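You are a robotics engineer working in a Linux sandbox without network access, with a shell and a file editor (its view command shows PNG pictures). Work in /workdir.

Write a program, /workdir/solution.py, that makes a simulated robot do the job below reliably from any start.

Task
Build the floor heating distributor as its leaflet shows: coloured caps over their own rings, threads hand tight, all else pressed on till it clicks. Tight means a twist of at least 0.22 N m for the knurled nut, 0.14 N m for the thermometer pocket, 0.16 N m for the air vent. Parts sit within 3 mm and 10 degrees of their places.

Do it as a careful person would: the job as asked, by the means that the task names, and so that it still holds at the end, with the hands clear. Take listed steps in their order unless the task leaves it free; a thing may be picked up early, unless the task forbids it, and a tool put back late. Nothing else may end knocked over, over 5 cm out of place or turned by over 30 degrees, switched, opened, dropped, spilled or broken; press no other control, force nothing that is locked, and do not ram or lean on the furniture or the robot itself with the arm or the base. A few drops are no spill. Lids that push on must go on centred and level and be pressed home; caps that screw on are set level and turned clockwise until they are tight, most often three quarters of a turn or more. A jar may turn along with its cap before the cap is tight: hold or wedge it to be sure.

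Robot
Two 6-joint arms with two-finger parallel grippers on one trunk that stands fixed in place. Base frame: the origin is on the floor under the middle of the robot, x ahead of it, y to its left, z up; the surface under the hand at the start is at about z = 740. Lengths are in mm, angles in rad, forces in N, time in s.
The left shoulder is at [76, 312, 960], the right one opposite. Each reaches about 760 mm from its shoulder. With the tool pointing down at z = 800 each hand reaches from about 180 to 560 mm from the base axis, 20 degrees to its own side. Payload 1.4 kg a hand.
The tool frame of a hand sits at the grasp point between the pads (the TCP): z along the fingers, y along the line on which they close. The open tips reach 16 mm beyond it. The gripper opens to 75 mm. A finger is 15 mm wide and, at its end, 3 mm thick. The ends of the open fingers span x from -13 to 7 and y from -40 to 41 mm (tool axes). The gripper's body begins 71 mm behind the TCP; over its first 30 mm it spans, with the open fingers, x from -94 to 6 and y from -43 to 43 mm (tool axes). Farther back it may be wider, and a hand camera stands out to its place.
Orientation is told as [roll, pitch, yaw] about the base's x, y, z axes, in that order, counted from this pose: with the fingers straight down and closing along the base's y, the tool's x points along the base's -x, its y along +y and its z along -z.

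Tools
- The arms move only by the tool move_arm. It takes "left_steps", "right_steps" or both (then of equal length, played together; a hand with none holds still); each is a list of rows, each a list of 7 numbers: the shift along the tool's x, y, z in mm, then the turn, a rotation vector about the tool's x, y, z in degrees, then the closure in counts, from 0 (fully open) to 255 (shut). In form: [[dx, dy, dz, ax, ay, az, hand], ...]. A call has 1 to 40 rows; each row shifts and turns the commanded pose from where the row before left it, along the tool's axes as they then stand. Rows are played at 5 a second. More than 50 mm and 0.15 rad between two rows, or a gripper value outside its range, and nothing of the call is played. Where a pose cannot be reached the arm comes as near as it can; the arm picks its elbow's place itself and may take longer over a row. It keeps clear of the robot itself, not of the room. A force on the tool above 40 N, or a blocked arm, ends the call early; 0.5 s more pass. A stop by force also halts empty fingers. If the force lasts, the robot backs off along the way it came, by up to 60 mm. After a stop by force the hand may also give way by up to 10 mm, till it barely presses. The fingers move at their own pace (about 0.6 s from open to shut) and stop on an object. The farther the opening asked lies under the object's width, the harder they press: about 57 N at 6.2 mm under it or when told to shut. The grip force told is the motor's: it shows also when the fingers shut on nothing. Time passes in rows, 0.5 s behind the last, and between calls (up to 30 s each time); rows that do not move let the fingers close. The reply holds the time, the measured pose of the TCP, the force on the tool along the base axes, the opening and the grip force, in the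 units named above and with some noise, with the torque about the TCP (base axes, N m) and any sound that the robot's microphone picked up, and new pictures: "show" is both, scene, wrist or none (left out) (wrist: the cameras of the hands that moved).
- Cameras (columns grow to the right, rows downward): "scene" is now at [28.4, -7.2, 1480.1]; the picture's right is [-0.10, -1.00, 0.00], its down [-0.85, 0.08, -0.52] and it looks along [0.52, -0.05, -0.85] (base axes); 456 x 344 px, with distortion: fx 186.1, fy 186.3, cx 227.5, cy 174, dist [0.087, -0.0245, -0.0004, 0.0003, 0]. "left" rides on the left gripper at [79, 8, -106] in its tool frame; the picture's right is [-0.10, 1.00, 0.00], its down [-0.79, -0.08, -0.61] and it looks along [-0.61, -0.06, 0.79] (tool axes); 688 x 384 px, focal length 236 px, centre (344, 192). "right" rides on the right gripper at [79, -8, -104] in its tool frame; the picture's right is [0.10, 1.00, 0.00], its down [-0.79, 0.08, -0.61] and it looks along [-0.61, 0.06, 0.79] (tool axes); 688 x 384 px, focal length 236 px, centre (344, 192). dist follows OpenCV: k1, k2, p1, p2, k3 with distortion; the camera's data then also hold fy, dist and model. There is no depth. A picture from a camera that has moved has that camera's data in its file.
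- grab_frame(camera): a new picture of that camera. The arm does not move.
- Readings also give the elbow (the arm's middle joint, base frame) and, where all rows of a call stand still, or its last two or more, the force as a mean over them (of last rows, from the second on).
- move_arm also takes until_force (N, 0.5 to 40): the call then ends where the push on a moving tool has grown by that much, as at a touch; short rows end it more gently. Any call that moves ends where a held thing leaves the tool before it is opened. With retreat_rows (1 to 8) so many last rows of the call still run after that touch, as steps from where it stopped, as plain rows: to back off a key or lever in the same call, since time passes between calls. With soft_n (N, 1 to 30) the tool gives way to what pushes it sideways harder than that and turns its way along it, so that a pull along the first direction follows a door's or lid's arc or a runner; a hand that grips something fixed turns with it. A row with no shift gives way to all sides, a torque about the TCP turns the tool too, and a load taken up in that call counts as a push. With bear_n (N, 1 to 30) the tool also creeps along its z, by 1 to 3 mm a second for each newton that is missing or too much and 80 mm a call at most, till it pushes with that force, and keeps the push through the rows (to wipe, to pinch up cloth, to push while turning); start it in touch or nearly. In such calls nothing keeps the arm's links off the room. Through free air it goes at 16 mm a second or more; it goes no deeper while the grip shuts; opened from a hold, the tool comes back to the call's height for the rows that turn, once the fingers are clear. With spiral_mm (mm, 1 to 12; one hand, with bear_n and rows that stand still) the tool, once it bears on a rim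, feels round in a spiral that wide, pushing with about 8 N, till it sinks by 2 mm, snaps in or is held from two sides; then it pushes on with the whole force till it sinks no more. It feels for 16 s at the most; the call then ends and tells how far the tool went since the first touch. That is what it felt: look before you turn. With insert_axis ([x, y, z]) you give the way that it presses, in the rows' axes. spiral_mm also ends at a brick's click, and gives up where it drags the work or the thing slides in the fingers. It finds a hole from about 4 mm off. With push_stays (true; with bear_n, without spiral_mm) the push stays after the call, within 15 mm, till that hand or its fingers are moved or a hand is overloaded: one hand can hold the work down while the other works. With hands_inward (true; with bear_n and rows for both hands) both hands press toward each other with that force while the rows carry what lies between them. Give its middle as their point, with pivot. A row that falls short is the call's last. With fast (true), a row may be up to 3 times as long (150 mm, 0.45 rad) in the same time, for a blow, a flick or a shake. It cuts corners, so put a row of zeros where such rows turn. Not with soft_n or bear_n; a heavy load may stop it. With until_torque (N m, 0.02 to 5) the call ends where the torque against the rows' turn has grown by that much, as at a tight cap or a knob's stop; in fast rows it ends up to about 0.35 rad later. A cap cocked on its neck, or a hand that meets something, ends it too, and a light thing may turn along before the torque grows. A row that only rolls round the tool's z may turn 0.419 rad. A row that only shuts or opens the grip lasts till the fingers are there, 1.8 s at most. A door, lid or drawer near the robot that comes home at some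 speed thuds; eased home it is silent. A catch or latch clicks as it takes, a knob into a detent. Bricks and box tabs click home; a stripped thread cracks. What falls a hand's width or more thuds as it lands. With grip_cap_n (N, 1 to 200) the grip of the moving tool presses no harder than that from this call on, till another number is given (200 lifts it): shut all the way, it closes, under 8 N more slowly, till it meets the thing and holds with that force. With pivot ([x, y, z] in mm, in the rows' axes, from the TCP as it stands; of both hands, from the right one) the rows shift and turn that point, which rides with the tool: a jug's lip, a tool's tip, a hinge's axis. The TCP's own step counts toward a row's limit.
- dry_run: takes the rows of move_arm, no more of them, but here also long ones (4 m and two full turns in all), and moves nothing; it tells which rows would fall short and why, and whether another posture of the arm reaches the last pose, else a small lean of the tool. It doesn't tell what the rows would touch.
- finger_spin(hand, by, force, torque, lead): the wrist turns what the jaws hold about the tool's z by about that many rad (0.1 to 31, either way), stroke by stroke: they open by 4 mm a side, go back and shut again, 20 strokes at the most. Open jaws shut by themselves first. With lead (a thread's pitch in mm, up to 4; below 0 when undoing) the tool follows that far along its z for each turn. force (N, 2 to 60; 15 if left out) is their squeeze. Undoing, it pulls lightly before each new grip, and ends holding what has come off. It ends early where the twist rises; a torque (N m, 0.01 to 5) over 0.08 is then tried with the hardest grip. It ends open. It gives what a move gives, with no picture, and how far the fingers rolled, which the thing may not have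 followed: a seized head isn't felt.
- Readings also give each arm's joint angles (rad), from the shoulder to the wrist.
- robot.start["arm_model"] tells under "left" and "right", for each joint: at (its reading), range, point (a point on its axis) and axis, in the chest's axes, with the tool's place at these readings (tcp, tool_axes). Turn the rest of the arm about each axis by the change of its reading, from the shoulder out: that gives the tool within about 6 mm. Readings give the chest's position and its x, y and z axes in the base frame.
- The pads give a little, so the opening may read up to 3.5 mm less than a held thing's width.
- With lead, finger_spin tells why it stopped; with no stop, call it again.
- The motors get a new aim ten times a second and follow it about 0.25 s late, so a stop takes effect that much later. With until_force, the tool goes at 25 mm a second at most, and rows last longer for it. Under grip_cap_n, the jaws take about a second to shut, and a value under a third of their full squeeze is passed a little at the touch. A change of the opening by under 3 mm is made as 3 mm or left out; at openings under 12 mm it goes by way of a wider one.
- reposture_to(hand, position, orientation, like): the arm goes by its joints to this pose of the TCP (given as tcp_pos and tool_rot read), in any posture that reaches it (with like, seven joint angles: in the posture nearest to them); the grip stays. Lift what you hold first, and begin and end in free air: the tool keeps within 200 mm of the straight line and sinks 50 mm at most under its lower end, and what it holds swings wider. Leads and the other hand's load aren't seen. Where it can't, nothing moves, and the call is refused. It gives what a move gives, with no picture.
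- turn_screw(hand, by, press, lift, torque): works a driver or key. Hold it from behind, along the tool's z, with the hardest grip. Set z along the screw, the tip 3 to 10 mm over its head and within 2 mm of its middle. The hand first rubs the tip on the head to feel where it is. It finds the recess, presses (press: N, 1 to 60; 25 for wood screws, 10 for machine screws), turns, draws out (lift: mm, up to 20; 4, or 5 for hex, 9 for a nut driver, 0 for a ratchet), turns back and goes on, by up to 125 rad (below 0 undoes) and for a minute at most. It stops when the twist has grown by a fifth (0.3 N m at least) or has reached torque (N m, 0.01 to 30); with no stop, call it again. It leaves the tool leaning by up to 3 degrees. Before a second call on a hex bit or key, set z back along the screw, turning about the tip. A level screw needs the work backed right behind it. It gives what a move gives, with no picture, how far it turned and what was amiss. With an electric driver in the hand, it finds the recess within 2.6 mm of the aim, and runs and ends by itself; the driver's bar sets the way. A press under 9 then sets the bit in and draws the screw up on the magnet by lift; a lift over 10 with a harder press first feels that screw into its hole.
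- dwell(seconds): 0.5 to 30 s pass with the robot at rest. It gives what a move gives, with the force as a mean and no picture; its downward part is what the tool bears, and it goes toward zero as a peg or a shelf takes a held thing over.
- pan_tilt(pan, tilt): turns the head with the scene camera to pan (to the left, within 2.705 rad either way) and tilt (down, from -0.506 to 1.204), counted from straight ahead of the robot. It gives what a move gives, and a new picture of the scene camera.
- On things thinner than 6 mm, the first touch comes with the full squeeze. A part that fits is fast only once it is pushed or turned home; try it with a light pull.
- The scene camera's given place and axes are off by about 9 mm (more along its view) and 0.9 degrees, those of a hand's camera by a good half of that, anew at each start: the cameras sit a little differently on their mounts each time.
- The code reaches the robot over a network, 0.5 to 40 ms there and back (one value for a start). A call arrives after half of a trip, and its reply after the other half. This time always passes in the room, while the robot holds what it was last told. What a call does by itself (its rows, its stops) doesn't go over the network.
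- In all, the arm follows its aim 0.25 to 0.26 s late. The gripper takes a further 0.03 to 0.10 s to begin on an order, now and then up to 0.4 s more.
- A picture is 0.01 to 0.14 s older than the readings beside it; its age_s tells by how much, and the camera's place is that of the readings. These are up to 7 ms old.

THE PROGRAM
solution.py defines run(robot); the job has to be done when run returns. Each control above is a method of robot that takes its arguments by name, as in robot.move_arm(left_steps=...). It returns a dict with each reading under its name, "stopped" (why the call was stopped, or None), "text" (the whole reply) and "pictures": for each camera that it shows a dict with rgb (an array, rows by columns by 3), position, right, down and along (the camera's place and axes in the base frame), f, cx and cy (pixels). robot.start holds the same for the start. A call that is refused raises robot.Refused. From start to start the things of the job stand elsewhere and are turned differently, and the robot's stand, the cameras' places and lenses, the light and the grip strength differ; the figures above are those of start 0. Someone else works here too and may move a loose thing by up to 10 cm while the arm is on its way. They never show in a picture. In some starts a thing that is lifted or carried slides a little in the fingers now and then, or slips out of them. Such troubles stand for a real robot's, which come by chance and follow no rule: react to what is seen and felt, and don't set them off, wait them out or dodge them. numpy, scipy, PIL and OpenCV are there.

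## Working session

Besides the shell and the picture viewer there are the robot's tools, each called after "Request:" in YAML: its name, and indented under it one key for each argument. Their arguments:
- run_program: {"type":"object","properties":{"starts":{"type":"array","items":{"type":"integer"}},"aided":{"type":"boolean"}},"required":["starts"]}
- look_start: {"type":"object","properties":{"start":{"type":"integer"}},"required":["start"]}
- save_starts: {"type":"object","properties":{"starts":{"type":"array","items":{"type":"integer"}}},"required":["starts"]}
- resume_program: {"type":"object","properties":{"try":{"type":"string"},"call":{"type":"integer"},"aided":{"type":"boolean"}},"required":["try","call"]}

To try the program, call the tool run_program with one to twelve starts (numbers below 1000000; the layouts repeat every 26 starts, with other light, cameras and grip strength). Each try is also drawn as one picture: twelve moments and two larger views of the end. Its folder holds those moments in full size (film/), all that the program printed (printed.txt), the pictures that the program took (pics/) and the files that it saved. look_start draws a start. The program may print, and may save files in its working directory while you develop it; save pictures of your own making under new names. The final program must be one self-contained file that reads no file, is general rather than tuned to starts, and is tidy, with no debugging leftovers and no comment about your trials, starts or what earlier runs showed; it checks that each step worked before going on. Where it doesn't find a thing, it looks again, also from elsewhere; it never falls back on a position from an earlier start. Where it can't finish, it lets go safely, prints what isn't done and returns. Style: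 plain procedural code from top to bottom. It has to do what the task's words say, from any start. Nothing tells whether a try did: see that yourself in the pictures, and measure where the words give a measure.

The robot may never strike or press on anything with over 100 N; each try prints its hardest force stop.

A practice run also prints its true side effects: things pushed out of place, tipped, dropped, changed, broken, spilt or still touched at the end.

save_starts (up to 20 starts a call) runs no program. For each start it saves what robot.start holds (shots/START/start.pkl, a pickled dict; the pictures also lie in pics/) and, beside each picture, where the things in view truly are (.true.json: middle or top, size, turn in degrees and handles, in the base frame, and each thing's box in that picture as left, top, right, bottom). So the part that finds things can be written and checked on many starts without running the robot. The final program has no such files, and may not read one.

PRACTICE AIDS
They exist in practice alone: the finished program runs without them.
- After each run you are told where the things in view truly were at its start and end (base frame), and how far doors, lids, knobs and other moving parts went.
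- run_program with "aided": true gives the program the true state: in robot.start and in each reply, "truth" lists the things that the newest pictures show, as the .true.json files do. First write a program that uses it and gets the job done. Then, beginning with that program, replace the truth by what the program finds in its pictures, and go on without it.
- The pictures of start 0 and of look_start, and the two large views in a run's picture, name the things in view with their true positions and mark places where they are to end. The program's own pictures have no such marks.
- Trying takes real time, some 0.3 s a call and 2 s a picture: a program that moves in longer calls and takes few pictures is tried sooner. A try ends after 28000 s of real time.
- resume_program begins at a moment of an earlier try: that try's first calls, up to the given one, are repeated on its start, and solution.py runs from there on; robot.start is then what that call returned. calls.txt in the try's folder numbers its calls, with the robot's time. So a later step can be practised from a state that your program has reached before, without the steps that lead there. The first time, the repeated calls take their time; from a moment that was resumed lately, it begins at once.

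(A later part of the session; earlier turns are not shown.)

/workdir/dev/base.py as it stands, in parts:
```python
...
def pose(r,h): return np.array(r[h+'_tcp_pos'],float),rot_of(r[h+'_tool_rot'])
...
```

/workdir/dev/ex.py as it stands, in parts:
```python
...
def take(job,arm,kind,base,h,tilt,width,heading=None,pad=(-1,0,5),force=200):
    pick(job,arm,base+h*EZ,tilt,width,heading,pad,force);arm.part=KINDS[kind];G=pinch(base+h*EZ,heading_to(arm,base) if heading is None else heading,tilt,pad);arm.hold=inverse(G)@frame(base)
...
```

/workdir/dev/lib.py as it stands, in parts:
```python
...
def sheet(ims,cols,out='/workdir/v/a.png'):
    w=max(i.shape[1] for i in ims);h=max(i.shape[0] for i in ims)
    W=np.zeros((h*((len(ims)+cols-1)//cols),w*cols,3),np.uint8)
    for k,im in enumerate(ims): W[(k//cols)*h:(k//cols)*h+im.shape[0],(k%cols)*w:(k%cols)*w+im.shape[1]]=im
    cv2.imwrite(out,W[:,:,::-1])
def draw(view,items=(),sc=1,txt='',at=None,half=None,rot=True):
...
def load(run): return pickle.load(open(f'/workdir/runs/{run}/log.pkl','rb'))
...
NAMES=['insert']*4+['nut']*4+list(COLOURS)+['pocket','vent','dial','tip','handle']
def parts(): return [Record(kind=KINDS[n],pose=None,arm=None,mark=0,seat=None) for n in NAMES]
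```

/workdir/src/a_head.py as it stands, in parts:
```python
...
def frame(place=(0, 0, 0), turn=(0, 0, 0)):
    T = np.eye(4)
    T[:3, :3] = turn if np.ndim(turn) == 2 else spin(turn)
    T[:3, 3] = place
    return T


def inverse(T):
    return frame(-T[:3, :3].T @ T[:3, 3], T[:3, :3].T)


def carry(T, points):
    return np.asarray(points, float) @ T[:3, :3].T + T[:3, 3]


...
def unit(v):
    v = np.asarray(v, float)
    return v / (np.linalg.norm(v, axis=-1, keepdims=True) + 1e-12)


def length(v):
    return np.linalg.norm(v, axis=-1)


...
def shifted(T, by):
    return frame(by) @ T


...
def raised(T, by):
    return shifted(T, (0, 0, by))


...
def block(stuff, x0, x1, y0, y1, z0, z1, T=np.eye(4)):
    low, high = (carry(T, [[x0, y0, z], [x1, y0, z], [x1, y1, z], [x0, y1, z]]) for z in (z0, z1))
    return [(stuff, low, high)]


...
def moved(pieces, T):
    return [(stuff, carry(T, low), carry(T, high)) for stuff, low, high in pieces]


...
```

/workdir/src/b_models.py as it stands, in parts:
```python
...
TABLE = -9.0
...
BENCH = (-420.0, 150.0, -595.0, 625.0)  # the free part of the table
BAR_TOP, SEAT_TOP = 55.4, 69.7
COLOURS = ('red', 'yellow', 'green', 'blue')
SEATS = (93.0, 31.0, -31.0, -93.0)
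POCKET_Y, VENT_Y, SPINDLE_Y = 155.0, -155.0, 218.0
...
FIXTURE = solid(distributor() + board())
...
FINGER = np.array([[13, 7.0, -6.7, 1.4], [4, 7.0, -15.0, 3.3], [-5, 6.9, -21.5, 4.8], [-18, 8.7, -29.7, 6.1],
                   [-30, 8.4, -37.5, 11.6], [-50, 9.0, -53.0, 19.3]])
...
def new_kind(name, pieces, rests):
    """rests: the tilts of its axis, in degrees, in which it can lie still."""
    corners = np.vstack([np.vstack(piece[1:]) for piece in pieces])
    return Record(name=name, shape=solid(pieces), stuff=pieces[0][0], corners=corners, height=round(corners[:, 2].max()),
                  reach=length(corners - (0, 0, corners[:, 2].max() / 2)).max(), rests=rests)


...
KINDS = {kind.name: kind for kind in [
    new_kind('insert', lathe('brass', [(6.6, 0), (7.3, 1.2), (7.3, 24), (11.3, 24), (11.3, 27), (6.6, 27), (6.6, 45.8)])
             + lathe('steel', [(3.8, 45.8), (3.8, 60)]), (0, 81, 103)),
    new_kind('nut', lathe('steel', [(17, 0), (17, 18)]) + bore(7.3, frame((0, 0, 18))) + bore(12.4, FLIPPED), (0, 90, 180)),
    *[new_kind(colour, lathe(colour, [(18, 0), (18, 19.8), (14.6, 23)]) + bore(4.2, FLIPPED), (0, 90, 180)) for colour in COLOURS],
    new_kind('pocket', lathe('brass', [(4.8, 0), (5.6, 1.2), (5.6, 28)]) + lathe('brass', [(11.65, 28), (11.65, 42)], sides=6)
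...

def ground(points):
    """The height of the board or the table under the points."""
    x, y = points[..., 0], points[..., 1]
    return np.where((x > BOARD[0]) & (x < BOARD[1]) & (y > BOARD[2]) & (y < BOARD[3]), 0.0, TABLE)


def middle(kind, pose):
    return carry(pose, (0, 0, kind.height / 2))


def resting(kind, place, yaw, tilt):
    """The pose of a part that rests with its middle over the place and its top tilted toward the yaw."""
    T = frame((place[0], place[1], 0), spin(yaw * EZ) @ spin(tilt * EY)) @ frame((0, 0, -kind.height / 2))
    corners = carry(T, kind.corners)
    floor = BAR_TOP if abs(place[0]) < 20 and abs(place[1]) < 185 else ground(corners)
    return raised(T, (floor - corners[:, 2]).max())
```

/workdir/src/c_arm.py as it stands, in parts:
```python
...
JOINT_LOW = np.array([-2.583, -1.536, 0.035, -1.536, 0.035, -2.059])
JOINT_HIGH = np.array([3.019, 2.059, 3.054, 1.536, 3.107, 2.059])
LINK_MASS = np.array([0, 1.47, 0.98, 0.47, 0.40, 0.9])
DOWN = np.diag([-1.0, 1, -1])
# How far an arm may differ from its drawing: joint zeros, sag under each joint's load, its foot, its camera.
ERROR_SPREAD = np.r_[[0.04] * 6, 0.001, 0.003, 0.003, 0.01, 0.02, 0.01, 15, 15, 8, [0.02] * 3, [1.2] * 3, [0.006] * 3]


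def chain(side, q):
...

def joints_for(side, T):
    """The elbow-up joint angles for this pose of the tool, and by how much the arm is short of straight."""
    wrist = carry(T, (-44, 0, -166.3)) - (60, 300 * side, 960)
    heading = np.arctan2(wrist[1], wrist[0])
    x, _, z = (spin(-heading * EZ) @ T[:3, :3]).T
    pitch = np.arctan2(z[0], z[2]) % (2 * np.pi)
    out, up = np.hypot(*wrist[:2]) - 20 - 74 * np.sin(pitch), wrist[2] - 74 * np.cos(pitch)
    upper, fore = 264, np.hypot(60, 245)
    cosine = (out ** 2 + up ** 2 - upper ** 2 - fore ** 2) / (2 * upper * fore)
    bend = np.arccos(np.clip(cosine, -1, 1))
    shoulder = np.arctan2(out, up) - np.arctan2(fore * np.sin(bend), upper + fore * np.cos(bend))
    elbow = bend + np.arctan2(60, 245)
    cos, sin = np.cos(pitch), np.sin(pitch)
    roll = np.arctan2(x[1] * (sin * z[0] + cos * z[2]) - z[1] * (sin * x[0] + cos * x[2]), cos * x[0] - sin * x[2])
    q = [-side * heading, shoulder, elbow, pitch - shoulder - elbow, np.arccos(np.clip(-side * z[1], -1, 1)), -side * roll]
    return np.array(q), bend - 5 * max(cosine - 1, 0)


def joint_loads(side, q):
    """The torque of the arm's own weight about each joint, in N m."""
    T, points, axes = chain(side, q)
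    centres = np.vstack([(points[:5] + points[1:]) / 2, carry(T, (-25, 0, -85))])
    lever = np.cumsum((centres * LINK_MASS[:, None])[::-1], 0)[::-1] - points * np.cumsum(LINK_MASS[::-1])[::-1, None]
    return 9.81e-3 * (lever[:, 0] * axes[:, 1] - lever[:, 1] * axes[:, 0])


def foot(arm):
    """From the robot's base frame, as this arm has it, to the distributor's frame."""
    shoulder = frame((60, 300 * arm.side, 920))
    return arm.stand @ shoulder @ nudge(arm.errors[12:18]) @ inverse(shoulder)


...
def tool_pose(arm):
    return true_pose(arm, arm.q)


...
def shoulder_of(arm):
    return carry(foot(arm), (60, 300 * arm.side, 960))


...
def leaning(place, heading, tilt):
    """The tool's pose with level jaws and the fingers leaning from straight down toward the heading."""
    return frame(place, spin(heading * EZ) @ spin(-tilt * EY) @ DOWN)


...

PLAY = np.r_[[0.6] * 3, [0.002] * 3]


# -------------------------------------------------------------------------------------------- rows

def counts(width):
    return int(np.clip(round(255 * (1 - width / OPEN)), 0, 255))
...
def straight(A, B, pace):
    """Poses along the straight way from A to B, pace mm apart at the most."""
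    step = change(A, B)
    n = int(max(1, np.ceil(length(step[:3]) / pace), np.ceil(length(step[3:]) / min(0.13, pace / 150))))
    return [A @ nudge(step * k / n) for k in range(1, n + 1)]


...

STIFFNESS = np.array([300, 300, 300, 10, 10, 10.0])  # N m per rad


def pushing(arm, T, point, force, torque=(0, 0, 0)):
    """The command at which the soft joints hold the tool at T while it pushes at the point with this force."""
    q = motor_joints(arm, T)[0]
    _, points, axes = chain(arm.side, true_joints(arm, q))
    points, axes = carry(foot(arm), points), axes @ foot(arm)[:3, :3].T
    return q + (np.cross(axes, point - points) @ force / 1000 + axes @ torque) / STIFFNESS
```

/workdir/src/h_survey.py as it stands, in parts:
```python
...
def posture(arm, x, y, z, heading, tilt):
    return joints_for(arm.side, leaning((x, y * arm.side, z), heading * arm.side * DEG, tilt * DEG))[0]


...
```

```bash
cd /workdir/src; python3 - <<'E'
s=open('c_arm.py').read()
a=s.index('def joints_for');b=s.index('def joint_loads')
s=s[:a]+'''def joints_for(side, T):
    """The elbow-up joint angles for one or many poses of the tool, and by how much the arm is short of straight."""
    wx, wy, wz = (T[..., :3, :] @ (*WRIST, 1) - (60, 300 * side, 960)).T
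    heading = np.arctan2(wy, wx)
    cos, sin = np.cos(heading), np.sin(heading)
    x, z = ((cos * a + sin * b, cos * b - sin * a, c) for a, b, c in (T[..., :3, 0].T, T[..., :3, 2].T))
    pitch = np.arctan2(z[0], z[2]) % (2 * np.pi)
    cos, sin = np.cos(pitch), np.sin(pitch)
    out, up = np.hypot(wx, wy) - 20 - 74 * sin, wz - 74 * cos
    upper, fore = 264, np.hypot(60, 245)
    cosine = (out ** 2 + up ** 2 - upper ** 2 - fore ** 2) / (2 * upper * fore)
    bend = np.arccos(np.clip(cosine, -1, 1))
    shoulder = np.arctan2(out, up) - np.arctan2(fore * np.sin(bend), upper + fore * np.cos(bend))
    elbow = bend + np.arctan2(60, 245)
    roll = np.arctan2(x[1] * (sin * z[0] + cos * z[2]) - z[1] * (sin * x[0] + cos * x[2]), cos * x[0] - sin * x[2])
    q = [-side * heading, shoulder, elbow, pitch - shoulder - elbow, np.arccos(np.clip(-side * z[1], -1, 1)), -side * roll]
    return np.array(q).T, bend - 5 * np.maximum(cosine - 1, 0)


'''+s[b:]
s=s.replace("DOWN = np.diag([-1.0, 1, -1])\n","DOWN = np.diag([-1.0, 1, -1])\nWRIST = (-44, 0, -166.3)  # in the tool's axes\nPLAY = np.r_[[0.6] * 3, [0.002] * 3]  # what the errors below leave unexplained\nSTIFFNESS = np.array([300, 300, 300, 10, 10, 10.0])  # N m per rad\n")
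s=s.replace("\n\nPLAY = np.r_[[0.6] * 3, [0.002] * 3]\n\n\n# ---","\n\n# ---").replace("STIFFNESS = np.array([300, 300, 300, 10, 10, 10.0])  # N m per rad\n\n\ndef pushing","def pushing")
open('c_arm.py','w').write(s)
E
cat > f_plan.py <<'E'


# ------------------------------------------------------------------------- where the hand has room

CELL, MAP_CORNER, MAP_SIZE = 2.0, np.array([-720.0, -900.0]), (500, 900)


def hand_points():
    """Points on the hand's skin: x, y, z in the tool's axes, and how y grows with the held width and the opening."""
    points = []
    sections = np.array([(16, 3, -4, 1.2), *FINGER, (-70, 9, -62, 26)])[::-1]
    for z in (16, 13, 8, 2, -5, -13, -21, -30, -40, -50, -60):
        near, far, thick = (np.interp(z, sections[:, 0], column) for column in sections.T[1:])
        for x in (near, far):
            for side in (1, -1):
                points += [(x, 0, z, side / 2, 0), (x, side * thick, z, 0, side / 2)]
                points += [(x, side * thick / 2, z, side / 4, side / 4)] * (thick > 7)
    profile = [(x, -69) for x in np.linspace(-96, 9, 8)] + [(x, z) for x in (-96, 9) for z in (-86, -103)]
    points += [(x, y, z, 0, 0) for x, z in profile for y in np.linspace(-52, 52, 9)]
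    points += [(x, y, z, 0, 0) for x, z in ((-85, -135), (-85, -175), (30, -104), (50, -102)) for y in (-24, -8, 8, 24)]
    camera = frame((79.3, 0, -106.3), -37.7 * DEG * EY)
    return np.array(points + [(*carry(camera, (x, y, z)), 0, 0) for x in (-15, 0, 15) for z in (-18, 7)
                              for y in (-24, -8, 8, 24)], np.float32)


HAND = hand_points()


def height_map(job, but=()):
    """How high things stand on the table: grown by a little, and by a good margin."""
    pieces = FIXTURE.pieces + block('leaflet', 160, 300, -900, 900, 0, 400) + block('cloth', -420, 160, 630, 900, 0, 115)
    for part in job.parts:
        if part.pose is not None and not any(part is other for other in but):
            pieces = pieces + moved(part.kind.shape.pieces, part.pose)
    heights = np.full(MAP_SIZE, TABLE, np.float32)
    for corners in sorted((np.vstack(piece[1:]) for piece in pieces), key=lambda corners: corners[:, 2].max()):
        cells = ((corners[:, 1::-1] - MAP_CORNER[::-1]) / CELL * 8).round().astype(np.int32)
        cv2.fillConvexPoly(heights, cv2.convexHull(cells), float(corners[:, 2].max()), shift=3)
    return np.stack([cv2.dilate(heights, cv2.getStructuringElement(cv2.MORPH_ELLIPSE, (size, size))) for size in (3, 9)])


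def headroom(heights, tools, width, opening, points=HAND):
    """For each pose of the tool, how far the hand stays above each of the two height maps."""
    jaw = tools[:, :3, 1:2]
    axes = np.concatenate([tools[:, :3, :3], jaw * np.reshape(width, (-1, 1, 1)), jaw * np.reshape(opening, (-1, 1, 1))], 2)
    places = (axes.reshape(-1, 5).astype(np.float32) @ points.T).reshape(len(tools), 3, len(points))
    places += tools[:, :3, 3:].astype(np.float32)
    i, j = (np.clip((places[:, k] - np.float32(MAP_CORNER[k] - CELL / 2)) / CELL, 0, MAP_SIZE[k] - 1).astype(np.int32)
            for k in (0, 1))
    cells = i * MAP_SIZE[1] + j
    return [(places[:, 2] - layer.take(cells)).min(1) for layer in heights]


def leeway(arm, tools):
    """For each pose of the tool, how far the arm stays from its joints' ends and, at 200 mm a rad, from the trunk."""
    tools = inverse(foot(arm)) @ tools
    q, bend = joints_for(arm.side, tools)
    read = q - arm.errors[:6]
    left = np.minimum(np.minimum(q, read) - JOINT_LOW, JOINT_HIGH - np.maximum(q, read)).min(1) - 0.04
    left = np.minimum(left, (bend - max(arm.errors[2], 0) - 0.32) / 2)
    skin = np.array([(*WRIST, 1), (79, 8 * arm.side, -106, 1), (-44, 0, -100, 1), (0, 0, 0, 1)])
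    heading, pitch = -arm.side * q[:, 0], q[:, 1:4].sum(1)
    x, y, z = (tools[:, :3] @ skin.T).transpose(1, 2, 0)
    last = (np.sin(pitch) * np.cos(heading), np.sin(pitch) * np.sin(heading), np.cos(pitch))
    x, y, z = (np.vstack([c, c[0] - 74 * along]) for c, along in zip((x, y, z), last))
    box = np.hypot(np.maximum(x - 187, 0), np.maximum(z - 866, 0))
    post = np.hypot(np.maximum(np.hypot(x - 60, y - 300 * arm.side) - 83, 0), np.maximum(z - 958, 0))
    apart = np.minimum(box, post) - np.array([[20], [16], [62], [30], [45]]) - 12
    return np.minimum(left, apart.min(0) / 200)


def awkwardness(arm, heights, tools, width, opening, lift):
    """A cost for coming down to each pose of the tool from so much higher; infinite where that can't be done."""
    width, opening = np.broadcast_to(width, len(tools)), np.broadcast_to(opening, len(tools))
    left = leeway(arm, tools)
    ok = np.flatnonzero(left > 0)
    left[ok] = np.minimum(left[ok], leeway(arm, frame(lift * EZ) @ tools[ok]))
    ok, cost = np.flatnonzero(left > 0), np.full(len(tools), np.inf)
    for batch in np.split(ok, np.arange(1500, len(ok), 1500)):
        near, wide = headroom(heights, tools[batch], width[batch], opening[batch])
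        cost[batch] = np.where(near > 1.5, 0.12 * np.maximum(5 - near, 0) + 0.35 * (wide < 1), np.inf)
    return cost + 1.5 * np.maximum(0.2 - left, 0) + 1.2 * abs(tools[:, 2, 1]) + 0.15 * (1 + tools[:, 2, 2])


# ------------------------------------------------------------------------ how parts can be held

# Where the jaws may take a part: a point, the axis of the part along which they close, width, opening and a cost.
ROUND_GRIPS = {
    'insert': [(38, EY, 13.2, 32, 0), (12, EY, 14.6, 34, 0.2), (30, EZ, 60, 73, 0.5)],
    'nut': [(11.5, EY, 34, 47, 0), (7, EY, 34, 47, 0.05)],
    **{colour: [(12.5, EY, 36, 49, 0), (9, EY, 36, 49, 0.05)] for colour in COLOURS},
    'pocket': [(35, EY, 24, 38, 0), (38.5, EY, 24, 38, 0.1), (15, EY, 11.2, 36, 0.3), (21, EZ, 42, 55, 0.3)],
    'dial': [(37.5, EY, 41.4, 54, 0), (18, EY, 5.4, 52, 0.3)],
    'vent': [(37, EY, 31.6, 45, 0), (33, EZ, 66, 75, 0.6)],
    'tip': [(10.5, EY, 16.6, 30, 0), (8, EY, 16.6, 30, 0.02), (5.5, EY, 16.6, 30, 0.1)]}
GRIPS = {name: [(height * EZ, *rest) for height, *rest in grips] for name, grips in ROUND_GRIPS.items()}
GRIPS['handle'] = [(14 * EZ, EY, 59.4, 73, 0), (9 * EZ, EX, 17.6, 31, 0.1), ((0, 21, 13.9), EZ, 20.2, 36, 0.3)]
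PADS = (((-1, 0, 9), 0), ((-1, 0, 12), 0.15))  # points of the pads in the tool's axes, with a cost
PITCHES = sorted({*range(0, 360, 6), *range(51, 360, 90)})
# The tilts in which a part may be set down, with a cost for those in which it may roll or topple.
PLACINGS = {'insert': {0: 0.1, 81: 0.4}, 'pocket': {75: 0.05, 90: 0, 180: 0.1}, 'dial': {60: 0.2, 90: 0.4, 180: 0},
            'vent': {90: 0.2}, 'handle': {0: 0, 90: 0}, **{name: {0: 0, 90: 0.4, 180: 0} for name in ('nut', 'tip', *COLOURS)}}


def inside(shape, points, margin):
    return any(((points @ planes[:, :3].T - planes[:, 3]).max(1) < margin).any() for planes in shape.planes)


def holds_of(kind):
    """All ways to hold the kind of part: the tool's pose in the part's axes, width, opening and cost."""
    if kind.holds is None:
        rows, inner = [], HAND[HAND[:, 3] ** 2 == 0.25]
        for point, jaw, width, opening, cost in GRIPS[kind.name]:
            across = frame(point, np.cross(EY, jaw) * np.pi / 2)
            for pad, extra in PADS:
                for pitch in PITCHES if jaw[2] == 0 or kind.name == 'handle' else [0]:
                    tool = across @ leaning((0, 0, 0), 0, pitch * DEG) @ frame(-np.array(pad))
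                    if not inside(kind.shape, carry(tool, inner[:, :3] + inner[:, 3:4] * (width + 5) * EY), 1.2):
                        rows.append((tool, width, opening, cost + extra))
        kind.holds = Record(**dict(zip(('tool', 'width', 'opening', 'cost'), map(np.array, zip(*rows)))))
    return kind.holds


def spins_of(kind, step):
    """The turns about its own axis that leave a part as it is."""
    return np.array([frame(turn=a * DEG * EZ) for a in range(0, 360, 180 if kind.name == 'handle' else step)])


def pairings(poses, spins, tools, slant):
    """Those poses of a part, spins and holds that bring the fingers down on it with the jaws about level."""
    spun = poses[:, None] @ spins
    down, jaw = (spun[:, :, 2, :3] @ tools[:, :3, k].T for k in (2, 1))
    i, j, k = np.nonzero((down < -0.42) & (abs(jaw) < slant))
    return i, k, spun[i, j] @ tools[k]


def seatings(arm, heights, seat, tools, width, opening):
    """The ways to bring a part that is held in one of these ways to its seat: hold, tool's pose and cost."""
    _, k, poses = pairings(raised(seat.pose, seat.loose * (seat.twist > 0))[None], spins_of(seat.kind, 5), tools, 0.2)
    cost = awkwardness(arm, heights, poses, np.take(width, k), np.take(opening, k), seat.clear + 5 - seat.pose[2, 3] - seat.loose)
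    away = unit(seat.pose[:2, 3] - shoulder_of(arm)[:2])
    return k, poses, cost + 0.6 * abs(poses[:, :2, 1] @ away) + 0.8 * seat.clicks * (1 + poses[:, 2, 2])


def free_spots(kind, heights):
    """Places on the board and the table where the part has room to lie."""
    flat = ((heights[0] <= 0) & (heights[1] == cv2.erode(heights[0], np.ones((5, 5))))).astype(np.uint8)
    x, y = (np.indices(MAP_SIZE).T * CELL + MAP_CORNER).T
    space = cv2.distanceTransform(flat, cv2.DIST_L2, 3) * CELL * ((x > BENCH[0] + 65) & (x < -60) & (abs(y) < 520))
    spots = []
    while space.max() > 0.8 * kind.reach and len(spots) < 70:
        at = np.unravel_index(np.minimum(space, 90).argmax(), MAP_SIZE)
        spots.append((x[at], y[at], heights[0][at], space[at]))
        cv2.circle(space, at[::-1], int(52 / CELL), 0, -1)
    return np.array(spots).reshape(-1, 4)


def rests_of(kind):
    """The poses in which the part may be set down on a floor at the origin, and their costs."""
    rests = [(resting(kind, (100, 0), yaw * DEG, tilt * DEG), cost) for tilt, cost in PLACINGS[kind.name].items()
             for yaw in range(0, 360 if tilt % 180 else 180 if kind.name == 'handle' else 1, 15)]
    return np.array([shifted(pose, -100 * EX) for pose, _ in rests]), np.array([cost for _, cost in rests])


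def new_plan(job, part, seat, but=()):
    """What it costs to get the part to its seat, from each way in which each arm can hold it."""
    plan = Record(part=part, seat=seat, heights=height_map(job, (part, *but)), spots=None)
    holds = holds_of(part.kind)
    plan.held = np.full((2, len(holds.cost)), np.inf)
    for arm, costs in zip(job.arms, plan.held):
        k, _, cost = seatings(arm, plan.heights, seat, holds.tool, holds.width, holds.opening)
        np.minimum.at(costs, k, cost)
    return plan


def add_detours(job, plan):
    """Extends the plan by setting the part down and taking it anew, as often as that helps."""
    kind, holds = plan.part.kind, holds_of(plan.part.kind)
    plan.spots, (plan.rests, extra) = free_spots(kind, plan.heights), rests_of(kind)
    i, k, tools = pairings(plan.rests, spins_of(kind, 15), holds.tool, 0.2)
    clear = headroom(np.zeros((1, *MAP_SIZE), np.float32), tools, holds.width[k], holds.opening[k], HAND[::3])[0] > -5
    i, k, tools, links = i[clear], k[clear], tools[clear], [np.zeros((3, 0))]
    for n, spot in enumerate(plan.spots):
        for a, arm in enumerate(job.arms):
            if length(spot[:2] - shoulder_of(arm)[:2]) < 620:
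                cost = awkwardness(arm, plan.heights, frame(spot[:3]) @ tools, holds.width[k], holds.opening[k], 40)
                links.append(np.array([n * len(extra) + i, a * len(holds.cost) + k, cost])[:, cost < np.inf])
    rest, hold, cost = np.hstack(links)
    rest, hold, held = rest.astype(int), hold.astype(int), plan.held.reshape(-1)
    setting = (1 + extra + 0.008 * np.maximum(70 - plan.spots[:, 3:], 0)).ravel()
    for _ in range(6):
        lying = np.full(len(setting), np.inf)
        np.minimum.at(lying, rest, setting[rest] + cost + np.tile(holds.cost, 2)[hold] + held[hold])
        np.minimum.at(held, hold, cost + lying[rest])
    plan.lying = lying.reshape(-1, len(extra))


def choose_grasp(job, plan, near=None):
    """The best way to take the part from where it lies; one close to the grasp named as near is preferred."""
    holds, best = holds_of(plan.part.kind), Record(cost=np.inf)
    _, k, tools = pairings(plan.part.pose[None], spins_of(plan.part.kind, 5), holds.tool, 0.55)
    for arm, held in zip(job.arms, plan.held):
        ok = held[k] < np.inf
        j, poses = k[ok], tools[ok]
        cost = awkwardness(arm, plan.heights, poses, holds.width[j], holds.opening[j], 40) + holds.cost[j] + held[j]
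        cost += 0.15 * abs(poses[:, :2, 1] @ unit(plan.part.pose[:2, 3] - shoulder_of(arm)[:2]))
        for failed in plan.part.failed:
            cost += 0.7 * np.exp(-length((poses - failed)[:, :3, :3].reshape(-1, 9)) / 0.4)
        if near:
            cost += 0.3 * np.minimum(length((poses - near.tool)[:, :3, :3].reshape(-1, 9)) / 0.4 + (arm is not near.arm), 1)
        if len(cost) and cost.min() < best.cost:
            n = cost.argmin()
            best = Record(cost=cost[n], arm=arm, tool=poses[n], width=holds.width[j[n]], opening=holds.opening[j[n]])
    return best


def choose_seating(arm, plan):
    """The cost and the part's pose at the seat, for the part as the arm now holds it."""
    _, tools, cost = seatings(arm, plan.heights, plan.seat, inverse(arm.hold)[None], [arm.span], [arm.opening])
    return (cost.min(), tools[cost.argmin()] @ arm.hold) if len(cost) else (np.inf, None)


def choose_place(arm, plan):
    """The cost and the pose in which to set down the part as the arm now holds it."""
    i, _, tools = pairings(plan.rests, spins_of(plan.part.kind, 5), inverse(arm.hold)[None], 0.5)
    best, here = (np.inf, None), tool_pose(arm)
    for spot, lying in zip(plan.spots, np.minimum(plan.lying, 50)):
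        poses = frame(spot[:3]) @ tools
        cost = awkwardness(arm, plan.heights, poses, arm.span, arm.opening, 40) + lying[i] + length(spot[:2] - here[:2, 3]) / 3000
        if len(cost) and cost.min() < best[0]:
            best = cost.min(), poses[cost.argmin()] @ arm.hold
    return best
E
python3 - <<'E'
s=open('b_models.py').read()
s=s.replace("rests=rests)","rests=rests, holds=None)")
s=s.replace('''def ground(points):''','''def new_seat(name, y, home, loose, mouth, clear=None, twist=0):
    """Heights of the part's lower end: at home, how much higher it stops unfastened, where it has to find its way in,
    and where it is clear of the seat; twist is what makes its thread tight."""
    return Record(kind=KINDS[name], pose=frame((0, y, home)), loose=loose, mouth=mouth, clear=clear or mouth, twist=twist,
                  clicks=name != 'insert' and not twist, part=None, done=False)


def leaflet():
    """The seats, in the order in which they are filled."""
    return [*[new_seat('insert', y, 45.7, 0, SEAT_TOP) for y in SEATS],
            *[new_seat('nut', y, 60, 4.5, 78.5, 105.7, twist=0.22) for y in SEATS],
            *[new_seat(colour, y, 92.5, 1, 105.7) for colour, y in zip(COLOURS, SEATS)],
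            new_seat('pocket', POCKET_Y, 27.4, 4.5, BAR_TOP, twist=0.14), new_seat('vent', VENT_Y, 45.3, 4.5, BAR_TOP, twist=0.16),
            new_seat('dial', POCKET_Y, 38.4, 1, 69.4), new_seat('tip', VENT_Y, 101, 1, 111.3),
            new_seat('handle', SPINDLE_Y, 59.4, 1, 69.2)]


def ground(points):''')
open('b_models.py','w').write(s)
E
cd ../dev; sed -i 's/arm=None,mark=0,seat=None)/arm=None,mark=0,seat=None,failed=[])/' lib.py
cat > t26.py <<'E'
from lib import *
def tiltof(T): return np.degrees(np.arccos(-T[2,2]))*(1 if T[2,0]<0 else -1)
def setup(s):
    V,close,truth,off,arms=pickle.load(open(f'/workdir/dev/sv/{s}.pkl','rb'));job=Record(arms=[Record(**a) for a in arms],parts=parts())
    for a in job.arms: a.local=np.eye(4);a.q=posture(a,*PARK)
    F=pickle.load(open(f'sv/found{s}.pkl','rb'))
    for p,(n,P) in zip(job.parts,F):
        if P is None:
            c=[t[1] for t in truth if t[0]==n and not any(Q is not None and length(middle(KINDS[m],Q)-t[1])<12 for m,Q in F)][0];P=resting(p.kind,c,0,0)
        if s==18 and n=='tip' or s==3 and n=='nut' and P[2,2]<.5: P=resting(p.kind,middle(p.kind,P),0,0)
        p.pose=P
    return job,off
if __name__=='__main__':
  for s in map(int,sys.argv[1:]):
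    job,off=setup(s);line='';t0=time.process_time();picks=0
    for seat in leaflet():
        c=[]
        for p in job.parts:
            if p.kind is seat.kind and p.seat is None:
                plan=new_plan(job,p,seat);c.append((choose_grasp(job,plan).cost,len(c),plan))
        if min(c)[0]>1.6:
            for _,_,plan in c: add_detours(job,plan)
            c=[(choose_grasp(job,plan).cost,k,plan) for _,k,plan in c]
        cost,_,plan=min(c);p=plan.part;line+=f' {p.kind.name[:2]}{cost:.1f}:'
        for k in range(8):
            g=choose_grasp(job,plan)
            if g.cost==np.inf: line+='NONE' +('seat' if plan.held.min()==np.inf else '');break
            a=g.arm;a.hold=inverse(g.tool)@p.pose;a.span,a.opening=g.width,g.opening;picks+=1
            c1,P=choose_seating(a,plan);c2,Q=choose_place(a,plan) if plan.spots is not None else (np.inf,None)
            line+=f'{a.name[0].upper()}{tiltof(g.tool):.0f}'
            if c1<=c2: line+=f'>{tiltof(P@inverse(a.hold)):.0f}' if k or abs(p.pose[2,2]-1)>.02 else '';break
            p.pose=Q;line+=f'({np.degrees(np.arccos(np.clip(Q[2,2],-1,1))):.0f})'
        p.pose=seat.pose;p.seat=seat
    print(s,[int(x) for x in off],f'{time.process_time()-t0:.0f}s n{picks}',line,flush=True)
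E
export OMP_NUM_THREADS=1 OPENBLAS_NUM_THREADS=1; (python3 t26.py 0 3 > o1 &  python3 t26.py 2 12 > o2; wait); cat o1 o2
```

```text
Traceback (most recent call last):
  File "/workdir/dev/t26.py", line 1, in <module>
    from lib import *
  File "/workdir/dev/lib.py", line 2, in <module>
    for _f in sorted(glob.glob('/workdir/src/[a-y]_*.py')): exec(compile(open(_f).read(),_f,'exec'))
                                                            ~~~~^^^^^^^^^^^^^^^^^^^^^^^^^^^^^^^^^^^^
  File "/workdir/src/f_plan.py", line 26, in <module>
    HAND = hand_points()
  File "/workdir/src/f_plan.py", line 17, in hand_points
    points += [(x, side * thick / 2, z, side / 4, side / 4)] * (thick > 7)
              ~~~~~~~~~~~~~~~~~~~~~~~~~~~~~~~~~~~~~~~~~~~~~~~^~~~~~~~~~~~~
TypeError: can't multiply sequence by non-int of type 'numpy.bool'
Traceback (most recent call last):
  File "/workdir/dev/t26.py", line 1, in <module>
    from lib import *
  File "/workdir/dev/lib.py", line 2, in <module>
    for _f in sorted(glob.glob('/workdir/src/[a-y]_*.py')): exec(compile(open(_f).read(),_f,'exec'))
                                                            ~~~~^^^^^^^^^^^^^^^^^^^^^^^^^^^^^^^^^^^^
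  File "/workdir/src/f_plan.py", line 26, in <module>
    HAND = hand_points()
  File "/workdir/src/f_plan.py", line 17, in hand_points
    points += [(x, side * thick / 2, z, side / 4, side / 4)] * (thick > 7)
              ~~~~~~~~~~~~~~~~~~~~~~~~~~~~~~~~~~~~~~~~~~~~~~~^~~~~~~~~~~~~
TypeError: can't multiply sequence by non-int of type 'numpy.bool'
```

```bash
cd /workdir/dev; sed -i 's/\] \* (thick > 7)/] if thick > 7 else []/' ../src/f_plan.py; export OMP_NUM_THREADS=1 OPENBLAS_NUM_THREADS=1; (python3 t26.py 0 3 > o1 &  python3 t26.py 2 12 > o2; wait); cat o1 o2
```

```text
0 [690, -65] 8s n22  in0.2:L60 in0.4:L60 in1.3:L48(0)R54>54 in1.3:L48(0)R48>48 nu2.1:R0(0)L51>51 nu0.9:R54 nu0.7:R51 nu0.8:R48 re0.8:L55 ye0.9:R51 gr0.6:R52 bl0.6:R48 po0.6:L-39>51 ve1.4:R17(90)R-42>48 di0.8:L50 ti1.1:R48 ha2.8:R7(90)L-42>48
3 [690, -115] 11s n26  in0.4:L60 in1.3:L-1(0)R60>60 in1.3:L31(0)R51>51 in1.3:L48(0)R48>48 nu0.9:R54 nu0.7:R54 nu0.6:R51 nu0.6:R48 re2.1:R31(0)R54>54 ye2.1:L-1(0)R51>51 gr1.6:R55>51 bl0.6:R48 po1.5:L3(75)L-21>54 ve2.0:R40(90)R-42>48 di2.7:L48(90)L-30>60 ti1.0:R48 ha2.9:R33(90)L-36>54
2 [590, 35] 2s n19  in0.1:L30 in0.1:L30 in0.1:L36 in1.6:L28(0)L48>48 nu0.8:R54 nu0.6:R51 nu0.6:R42 nu0.6:R36 re0.2:L30 ye0.2:L31 gr0.4:R43 bl0.2:R37 po0.7:L-39>36 ve0.8:R-31>60 di0.4:L23 ti0.8:R30 ha2.7:R6(90)L-42>48
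12 [640, 35] 9s n21  in0.1:L42 in0.1:L42 in0.1:L48 in0.2:L60 nu1.7:R-0(0)L42>42 nu0.7:R54 nu0.6:R48 nu0.6:R42 re0.3:L37 ye0.7:L36 gr0.5:R48 bl0.4:R43 po1.4:L-5(75)L-39>36 ve0.3:R-41>48 di0.5:L29 ti3.1:R48(90)R-42>48 ha2.2:R48(0)L30>30
```

```bash
cd /workdir/dev; export OMP_NUM_THREADS=1 OPENBLAS_NUM_THREADS=1; (python3 t26.py 1 4 5 6 7 8 9 10 11 13 > o1 &  python3 t26.py 14 15 16 17 18 19 20 21 22 24 > o2; wait); cat o1 o2 | sed -E 's/ [a-z]{2}0\.[0-9]:[LR]-?[0-9]+( |$)/ /g; s/ [a-z]{2}0\.[0-9]:[LR]-?[0-9]+( |$)/ /g;s/ [a-z]{2}0\.[0-9]:[LR]-?[0-9]+( |$)/ /g'
```

```text
1 [640, -15] 3s n17  nu0.8:R18>42 poinf:NONE ha2.2:R-39(0)L36>36
4 [640, 85] 3s n19  in1.5:R-38>51 nu1.1:R37>60 po1.4:L-6(75)L-39>36 ve0.3:R-42>48 ti1.0:R48 ha2.2:R-36(0)L36>36
5 [690, -15] 11s n22  in1.4:L48(0)R54>54 nu1.8:R1(0)L51>51 nu2.1:R-42(90)L-30>60 ye1.4:L52 po2.9:L-23(75)L-27>48 ve0.5:R-42>48 ti1.0:R48 ha2.9:R18(90)L-42>48
6 [640, 35] 3s n19  nu0.9:R30>60 po1.4:L14(75)L-39>36 di0.6:L16>30 ti1.0:R48 ha2.4:R0(90)L-42>48
7 [640, -65] 4s n20  in1.2:L6(0)R42>42 ye1.3:R56>48 po1.4:L0(75)L-24>51 ti1.0:R30 ha2.6:R49(0)L36>36
8 [690, -65] 10s n22  in1.3:L33(0)R54>54 in1.3:L48(0)R48>48 nu2.1:R0(0)L51>51 po1.5:L1(75)L-21>54 ti1.0:R48 ha2.5:R-1(90)L-42>48
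9 [640, -65] 4s n20  in1.8:L27(81)R-33>48 nu0.8:R23>42 re1.0:L32>42 po2.2:L25(90)L-42>48 ha2.5:R-42(0)L36>36
10 [690, -115] 9s n23  in1.3:L24(0)R48>48 in1.2:L24(0)R48>48 nu1.8:R21(0)R48>48 po2.2:L42(90)L-30>60 ve2.0:R40(90)R-42>48 di1.7:L60 ti1.0:R48 ha2.8:R21(90)L-36>54
11 [590, 35] 3s n19  nu0.7:R36 po0.5:L-15>60 ve0.2:R-42>48 di2.5:L48(90)L-42>48 ha2.1:R49(0)L24>24
13 [640, -65] 5s n20  nu0.6:R24>48 ye1.0:L52 bl0.3:R52>30 po1.9:L27(90)L-42>48 ve0.7:R35>-54 ti3.1:R48(90)R-42>48 ha2.2:R-42(0)L36>36
14 [640, -15] 4s n20  nu0.6:R42 po1.6:L33(75)L-33>42 ve1.4:R6(90)R-42>48 ti1.0:R36 ha2.2:R48(0)L30>30
15 [640, 85] 10s n19  nu1.7:R0(0)L42>42 nu1.8:R12(0)L42>42 poinf:NONE ve0.6:R-32>60 ti1.0:R48 ha2.1:R-42(0)L36>36
16 [590, -65] 3s n18  nu0.6:R17>48 poinf:NONE ve1.4:R-1(90)R-39>51 ha2.9:R8(90)L-36>54
17 [690, -65] 11s n23  in1.3:L18(0)R60>60 in1.5:L51(0)R51>51 in1.5:L51(0)R48>48 nu2.2:R-42(90)R-30>60 po1.5:L12(75)L-21>54 ti1.1:R48 ha2.9:R0(90)L-39>51
18 [590, 85] 3s n19  nu0.6:R42 bl0.8:R27>42 po1.5:L6(75)L-39>36 ve0.6:R-40>51 ti1.3:R30 ha2.1:R48(0)L18>18
19 [640, -115] 6s n20  in1.2:L2(0)R42>42 in1.2:L36(0)R36>36 nu0.7:R15>36 gr0.8:R54>36 po1.9:L20(75)L-27>48 ve2.0:R30(90)R-42>48 hainf:NONE
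20 [590, -65] 1s n18  nu0.7:R54>30 po1.6:L39>-54 ve0.3:R-30>60 ha2.1:R-42(0)L24>24
21 [640, 35] 6s n21  nu0.7:R37>60 ye1.5:L55>42 po1.4:L24(75)L-27>48 di2.5:L48(90)L-42>48 ti3.1:R48(90)R-42>48 ha2.7:R6(90)L-42>48
22 [690, -65] 9s n22  in1.3:L1(0)R54>54 in1.3:L36(0)R48>48 nu2.3:R-43(90)R-30>60 re1.4:L53 po0.6:L-37>54 ve1.4:R6(90)R-42>48 ti1.0:R48 ha2.4:R1(90)L-42>48
24 [640, 35] 10s n21  nu1.7:R1(0)L36>36 bl1.0:R35>42 po2.7:L24(75)L-39>36 ti3.2:R48(90)R-42>48 ha2.2:L52(0)L30>30
```

```bash
cd /workdir/dev; cat > q.py <<'E'
from t26 import *
ims=[]
for s,n in ((1,'pocket'),(15,'pocket'),(16,'pocket'),(19,'handle')):
    job,off=setup(s)
    for seat in leaflet():
        p=[p for p in job.parts if p.kind is seat.kind and p.seat is None][0]
        if seat.kind.name==n: break
        p.pose=seat.pose;p.seat=seat
    H=height_map(job,(p,));holds=holds_of(p.kind);_,k,tools=pairings(p.pose[None],spins_of(p.kind,5),holds.tool,.7)
    print(s,off,middle(p.kind,p.pose),p.pose[:3,2],p.pose[:3,1])
    for a in job.arms:
        l=np.minimum(leeway(a,tools),leeway(a,frame(40*EZ)@tools));near,wide=headroom(H,tools,holds.width[k],holds.opening[k]);ok=np.flatnonzero(l>0)
        for i in ok[np.argsort(-near[ok])[:3]]:
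            T=tools[i];pts=carry(T,HAND[:,:3]+np.outer(HAND[:,3]*holds.width[k[i]]+HAND[:,4]*holds.opening[k[i]],EY));c=((pts[:,:2]-MAP_CORNER)/CELL).round().astype(int);d=pts[:,2]-H[0][c[:,0],c[:,1]]
            print('  ',a.name,'near %.1f lee %.2f tilt %.0f roll %.0f'%(near[i],l[i],tiltof(T),np.degrees(np.arcsin(T[2,1]))),'w',holds.width[k[i]],'worst',HAND[d.argmin()])
        ok=np.flatnonzero(near>1.5)
        if len(ok): i=ok[l[ok].argmax()];print('   best leeway of clear',l[i],tiltof(tools[i]),holds.width[k[i]])
    H=height_map(job)[0];c=((middle(p.kind,p.pose)[:2]-MAP_CORNER)/CELL).astype(int);im=np.clip((H[c[0]-90:c[0]+40,c[1]-65:c[1]+65]+10)*4,0,255).astype(np.uint8)
    ims.append(draw(np.dstack([im]*3),sc=2,txt=str(s)))
sheet(ims,4)
E
python3 q.py
```

```text
1 (640, -15) [-34.5  386.52  11.5 ] [-0.17  0.99  0.  ] [-0.99 -0.17 -0.  ]
   left near -1.2 lee 0.14 tilt 20 roll 0 w 42.0 worst [ 6.9  0.  -5.   0.5  0. ]
   left near -2.4 lee 0.27 tilt 25 roll 0 w 42.0 worst [ 6.9  0.  -5.   0.5  0. ]
   left near -4.0 lee 0.14 tilt 20 roll 0 w 42.0 worst [ 6.9  4.8 -5.   0.   0.5]
   best leeway of clear -0.09025725211780854 15.030492074204934 42.0
   best leeway of clear -8.14013681265984 15.030492074204934 42.0
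15 (np.float64(640.0), np.float64(85.0)) [ 27.87 376.67  12.68] [-0.09 -1.    0.  ] [ 0.89 -0.08  0.45]
   left near 1.1 lee 0.06 tilt -25 roll 22 w 24.0 worst [-4.  -1.2 16.   0.  -0.5]
   left near 1.0 lee 0.05 tilt -25 roll 22 w 24.0 worst [-4.  -1.2 16.   0.  -0.5]
   left near 0.4 lee 0.03 tilt 32 roll -22 w 24.0 worst [ 3.   1.2 16.   0.   0.5]
   best leeway of clear -0.050739777780673206 21.58196577161156 24.0
   best leeway of clear -7.319935641063186 -24.248392821569112 24.0
16 (np.float64(590.0), np.float64(-65.0)) [-33.82 297.94  10.77] [ 0.38 -0.93  0.03] [0.82 0.35 0.46]
   left near -7.7 lee 0.56 tilt -43 roll 42 w 24.0 worst [-4.  -1.2 16.   0.  -0.5]
   left near -8.2 lee 0.52 tilt -38 roll 37 w 24.0 worst [-31.65   3.74 -21.     0.25   0.25]
   left near -8.7 lee 0.45 tilt -39 roll 37 w 24.0 worst [-31.65   3.74 -21.     0.25   0.25]
   best leeway of clear -0.8129511110659559 12.685181209317257 24.0
   right near -43.5 lee 0.02 tilt 56 roll -42 w 24.0 worst [ 86.89  24.   -91.59   0.     0.  ]
   right near -43.6 lee 0.01 tilt 56 roll -42 w 24.0 worst [ 86.89  24.   -91.59   0.     0.  ]
   best leeway of clear -4.949147024453428 30.94251615022201 24.0
19 (np.float64(640.0), np.float64(-115.0)) [-188.76 -178.2     0.16] [ 0.39 -0.92 -0.  ] [0.92 0.39 0.03]
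   left near -18.9 lee 0.11 tilt 60 roll 2 w 59.4 worst [ 102.18  -24.   -111.37    0.      0.  ]
   left near -20.4 lee 0.09 tilt 60 roll 2 w 59.4 worst [ 102.18  -24.   -111.37    0.      0.  ]
   best leeway of clear -3.856367960023772 -25.829064838336475 20.2
   right near -2.9 lee 0.53 tilt -2 roll 2 w 59.4 worst [-4.   0.  16.   0.5  0. ]
   right near -2.9 lee 0.17 tilt 2 roll -2 w 59.4 worst [ 3.   0.  16.  -0.5  0. ]
   right near -3.2 lee 0.21 tilt -6 roll -2 w 59.4 worst [-4.   0.  16.  -0.5  0. ]
   best leeway of clear -0.6198450922003946 -31.828989985518724 20.2
```

View /workdir/v/a.png

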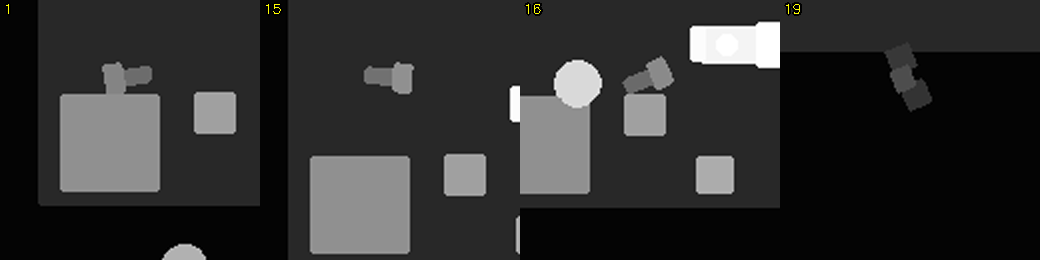

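```bash
cd /workdir/dev; cat > q.py <<'E'
from t26 import *
GRIPS['handle'].append(((0,26,13.9),EZ,20.2,36,.35))
for s,n in ((1,'pocket'),(15,'pocket'),(16,'pocket'),(19,'handle')):
    job,off=setup(s)
    for seat in leaflet():
        p=[p for p in job.parts if p.kind is seat.kind and p.seat is None][0]
        if seat.kind.name==n: break
        p.pose=seat.pose;p.seat=seat
    if s==16: p.pose=raised(p.pose,1)
    H=height_map(job,(p,));holds=holds_of(p.kind);_,k,tools0=pairings(p.pose[None],spins_of(p.kind,5),holds.tool,.7);ok=holds.cost[k]!=-1
    print(s,off,middle(p.kind,p.pose),p.pose[:3,2]);res=[]
    for dx in (-5,0,5):
      for dz in (0,2.5):
        for op in (0,5):
          tools=tools0@frame((dx,0,-dz))
          for a in job.arms:
            l=np.minimum(leeway(a,tools),leeway(a,frame(40*EZ)@tools));ok=np.flatnonzero(l>0)
            if not len(ok): continue
            near,wide=headroom(H,tools[ok],holds.width[k[ok]],holds.opening[k[ok]]-op);j=near.argmax();i=ok[j];T=tools[i]
            res.append((-near[j],f'  dx{dx} dz{dz} op{op} '+a.name+' near %.1f wide %.1f lee %.2f tilt %.0f roll %.0f w %.0f n%d'%(near[j],wide[j],l[i],tiltof(T),np.degrees(np.arcsin(T[2,1])),holds.width[k[i]],(near>1.5).sum())))
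    for r in sorted(res)[:6]: print(r[1])
E
python3 q.py
```

```text
1 (640, -15) [-34.5  386.52  11.5 ] [-0.17  0.99  0.  ]
  dx-5 dz2.5 op0 left near 10.0 wide -3.8 lee 0.11 tilt 20 roll 0 w 42 n5
  dx-5 dz2.5 op5 left near 10.0 wide -3.8 lee 0.11 tilt 20 roll 0 w 42 n5
  dx-5 dz0 op0 left near 7.6 wide -6.1 lee 0.11 tilt 20 roll 0 w 42 n6
  dx-5 dz0 op5 left near 7.6 wide -6.1 lee 0.11 tilt 20 roll 0 w 42 n6
  dx0 dz2.5 op5 left near 1.1 wide -15.8 lee 0.15 tilt 20 roll 0 w 42 n0
  dx0 dz0 op0 left near -1.2 wide -18.2 lee 0.14 tilt 20 roll 0 w 42 n0
15 (np.float64(640.0), np.float64(85.0)) [ 27.87 376.67  12.68] [-0.09 -1.    0.  ]
  dx-5 dz2.5 op5 left near 5.3 wide 5.3 lee 0.03 tilt 32 roll -22 w 24 n41
  dx5 dz2.5 op5 left near 5.2 wide 5.2 lee 0.06 tilt -25 roll 22 w 24 n29
  dx-5 dz2.5 op0 left near 4.4 wide 4.4 lee 0.03 tilt 32 roll -22 w 24 n21
  dx5 dz2.5 op0 left near 4.3 wide 4.3 lee 0.06 tilt -25 roll 22 w 24 n13
  dx0 dz2.5 op5 left near 4.2 wide 4.2 lee 0.06 tilt -25 roll 22 w 24 n34
  dx0 dz2.5 op0 left near 3.3 wide 3.3 lee 0.06 tilt -25 roll 22 w 24 n14
16 (np.float64(590.0), np.float64(-65.0)) [-33.82 297.94  11.77] [ 0.38 -0.93  0.03]
  dx-5 dz2.5 op5 left near 9.0 wide -11.3 lee 0.16 tilt 14 roll -3 w 24 n30
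  dx-5 dz2.5 op0 left near 8.3 wide -14.3 lee 0.01 tilt 15 roll -8 w 24 n18
  dx-5 dz0 op0 left near 6.6 wide -20.0 lee 0.19 tilt 8 roll 2 w 24 n12
  dx-5 dz0 op5 left near 6.6 wide -13.7 lee 0.16 tilt 14 roll -3 w 24 n28
  dx5 dz2.5 op5 left near 3.8 wide -8.0 lee 0.00 tilt -15 roll 13 w 24 n4
  dx0 dz2.5 op5 left near 2.0 wide -17.8 lee 0.04 tilt 15 roll -8 w 24 n1
19 (np.float64(640.0), np.float64(-115.0)) [-188.76 -178.2     0.16] [ 0.39 -0.92 -0.  ]
  dx5 dz2.5 op0 right near 1.3 wide 1.3 lee 0.45 tilt -42 roll -2 w 59 n0
  dx5 dz2.5 op5 right near 1.3 wide 1.3 lee 0.45 tilt -42 roll -2 w 59 n0
  dx-5 dz2.5 op0 right near 0.5 wide 0.5 lee 0.67 tilt 36 roll 2 w 59 n0
  dx-5 dz2.5 op5 right near 0.5 wide 0.5 lee 0.67 tilt 36 roll 2 w 59 n0
  dx0 dz2.5 op0 right near -0.4 wide -0.4 lee 0.53 tilt -2 roll 2 w 59 n0
  dx0 dz2.5 op5 right near -0.4 wide -0.4 lee 0.53 tilt -2 roll 2 w 59 n0
```

```bash
cd /workdir/dev; cat > q.py <<'E'
from t26 import *
GRIPS['handle'].append(((0,26,13.9),EZ,20.2,36,.35))
job,off=setup(19);p=job.parts[-1]
for o in job.parts[:-1]: o.pose=None
H=height_map(job,(p,));holds=holds_of(p.kind);_,k,tools=pairings(p.pose[None],spins_of(p.kind,5),holds.tool,.7);a=job.arms[1]
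print(p.pose, [(w,(holds.width==w).sum()) for w in set(holds.width)])
l=leeway(a,tools);near,wide=headroom(H,tools,holds.width[k],holds.opening[k])
for i in np.flatnonzero((holds.width[k]==20.2)&(holds.cost[k]>.49)&(tools[:,2,2]<-.93)): print(tools[i][:3,3],tiltof(tools[i]).round(),l[i].round(2),near[i].round(1),(joints_for(-1,inverse(foot(a))@tools[i])[0]/DEG).round())
E
python3 q.py
```

```text
[[   0.03    0.92    0.39 -193.4 ]
 [   0.01    0.39   -0.92 -167.13]
 [  -1.      0.03   -0.      0.19]
 [   0.      0.      0.      1.  ]] [(np.float64(17.6), np.int64(128)), (np.float64(59.4), np.int64(128)), (np.float64(20.2), np.int64(161))]
[-163.48 -169.69   13.01] -2.0 -0.74 -3.2 [ -0.  40. 106.  34.  89. 157.]
[-162.33 -169.21   12.88] 4.0 -0.76 -3.3 [  1.  44.  98.  44.  91. 158.]
[-161.19 -168.73   12.62] 10.0 -0.78 -3.7 [  2.  48.  89.  54.  93. 159.]
[-160.09 -168.27   12.23] 16.0 -0.8 -4.0 [  3.  53.  79.  64.  95. 160.]
[-214.87 -191.23   10.95] -20.0 -0.62 3.5 [ -8.  29. 137.  -2.  80. 150.]
[-213.73 -190.76   11.21] -14.0 -0.64 3.7 [ -7.  29. 132.   8.  83. 151.]
[-212.58 -190.27   11.35] -8.0 -0.65 3.9 [ -5.  31. 126.  18.  86. 152.]
[-211.42 -189.79   11.35] -2.0 -0.68 4.2 [ -4.  33. 119.  27.  89. 153.]
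[-210.26 -189.3    11.22] 4.0 -0.7 4.0 [ -2.  36. 112.  36.  92. 155.]
[-209.12 -188.82   10.96] 10.0 -0.73 3.6 [ -1.  40. 105.  46.  94. 156.]
[-208.02 -188.36   10.57] 16.0 -0.76 3.3 [  0.  44.  97.  55.  96. 158.]
```

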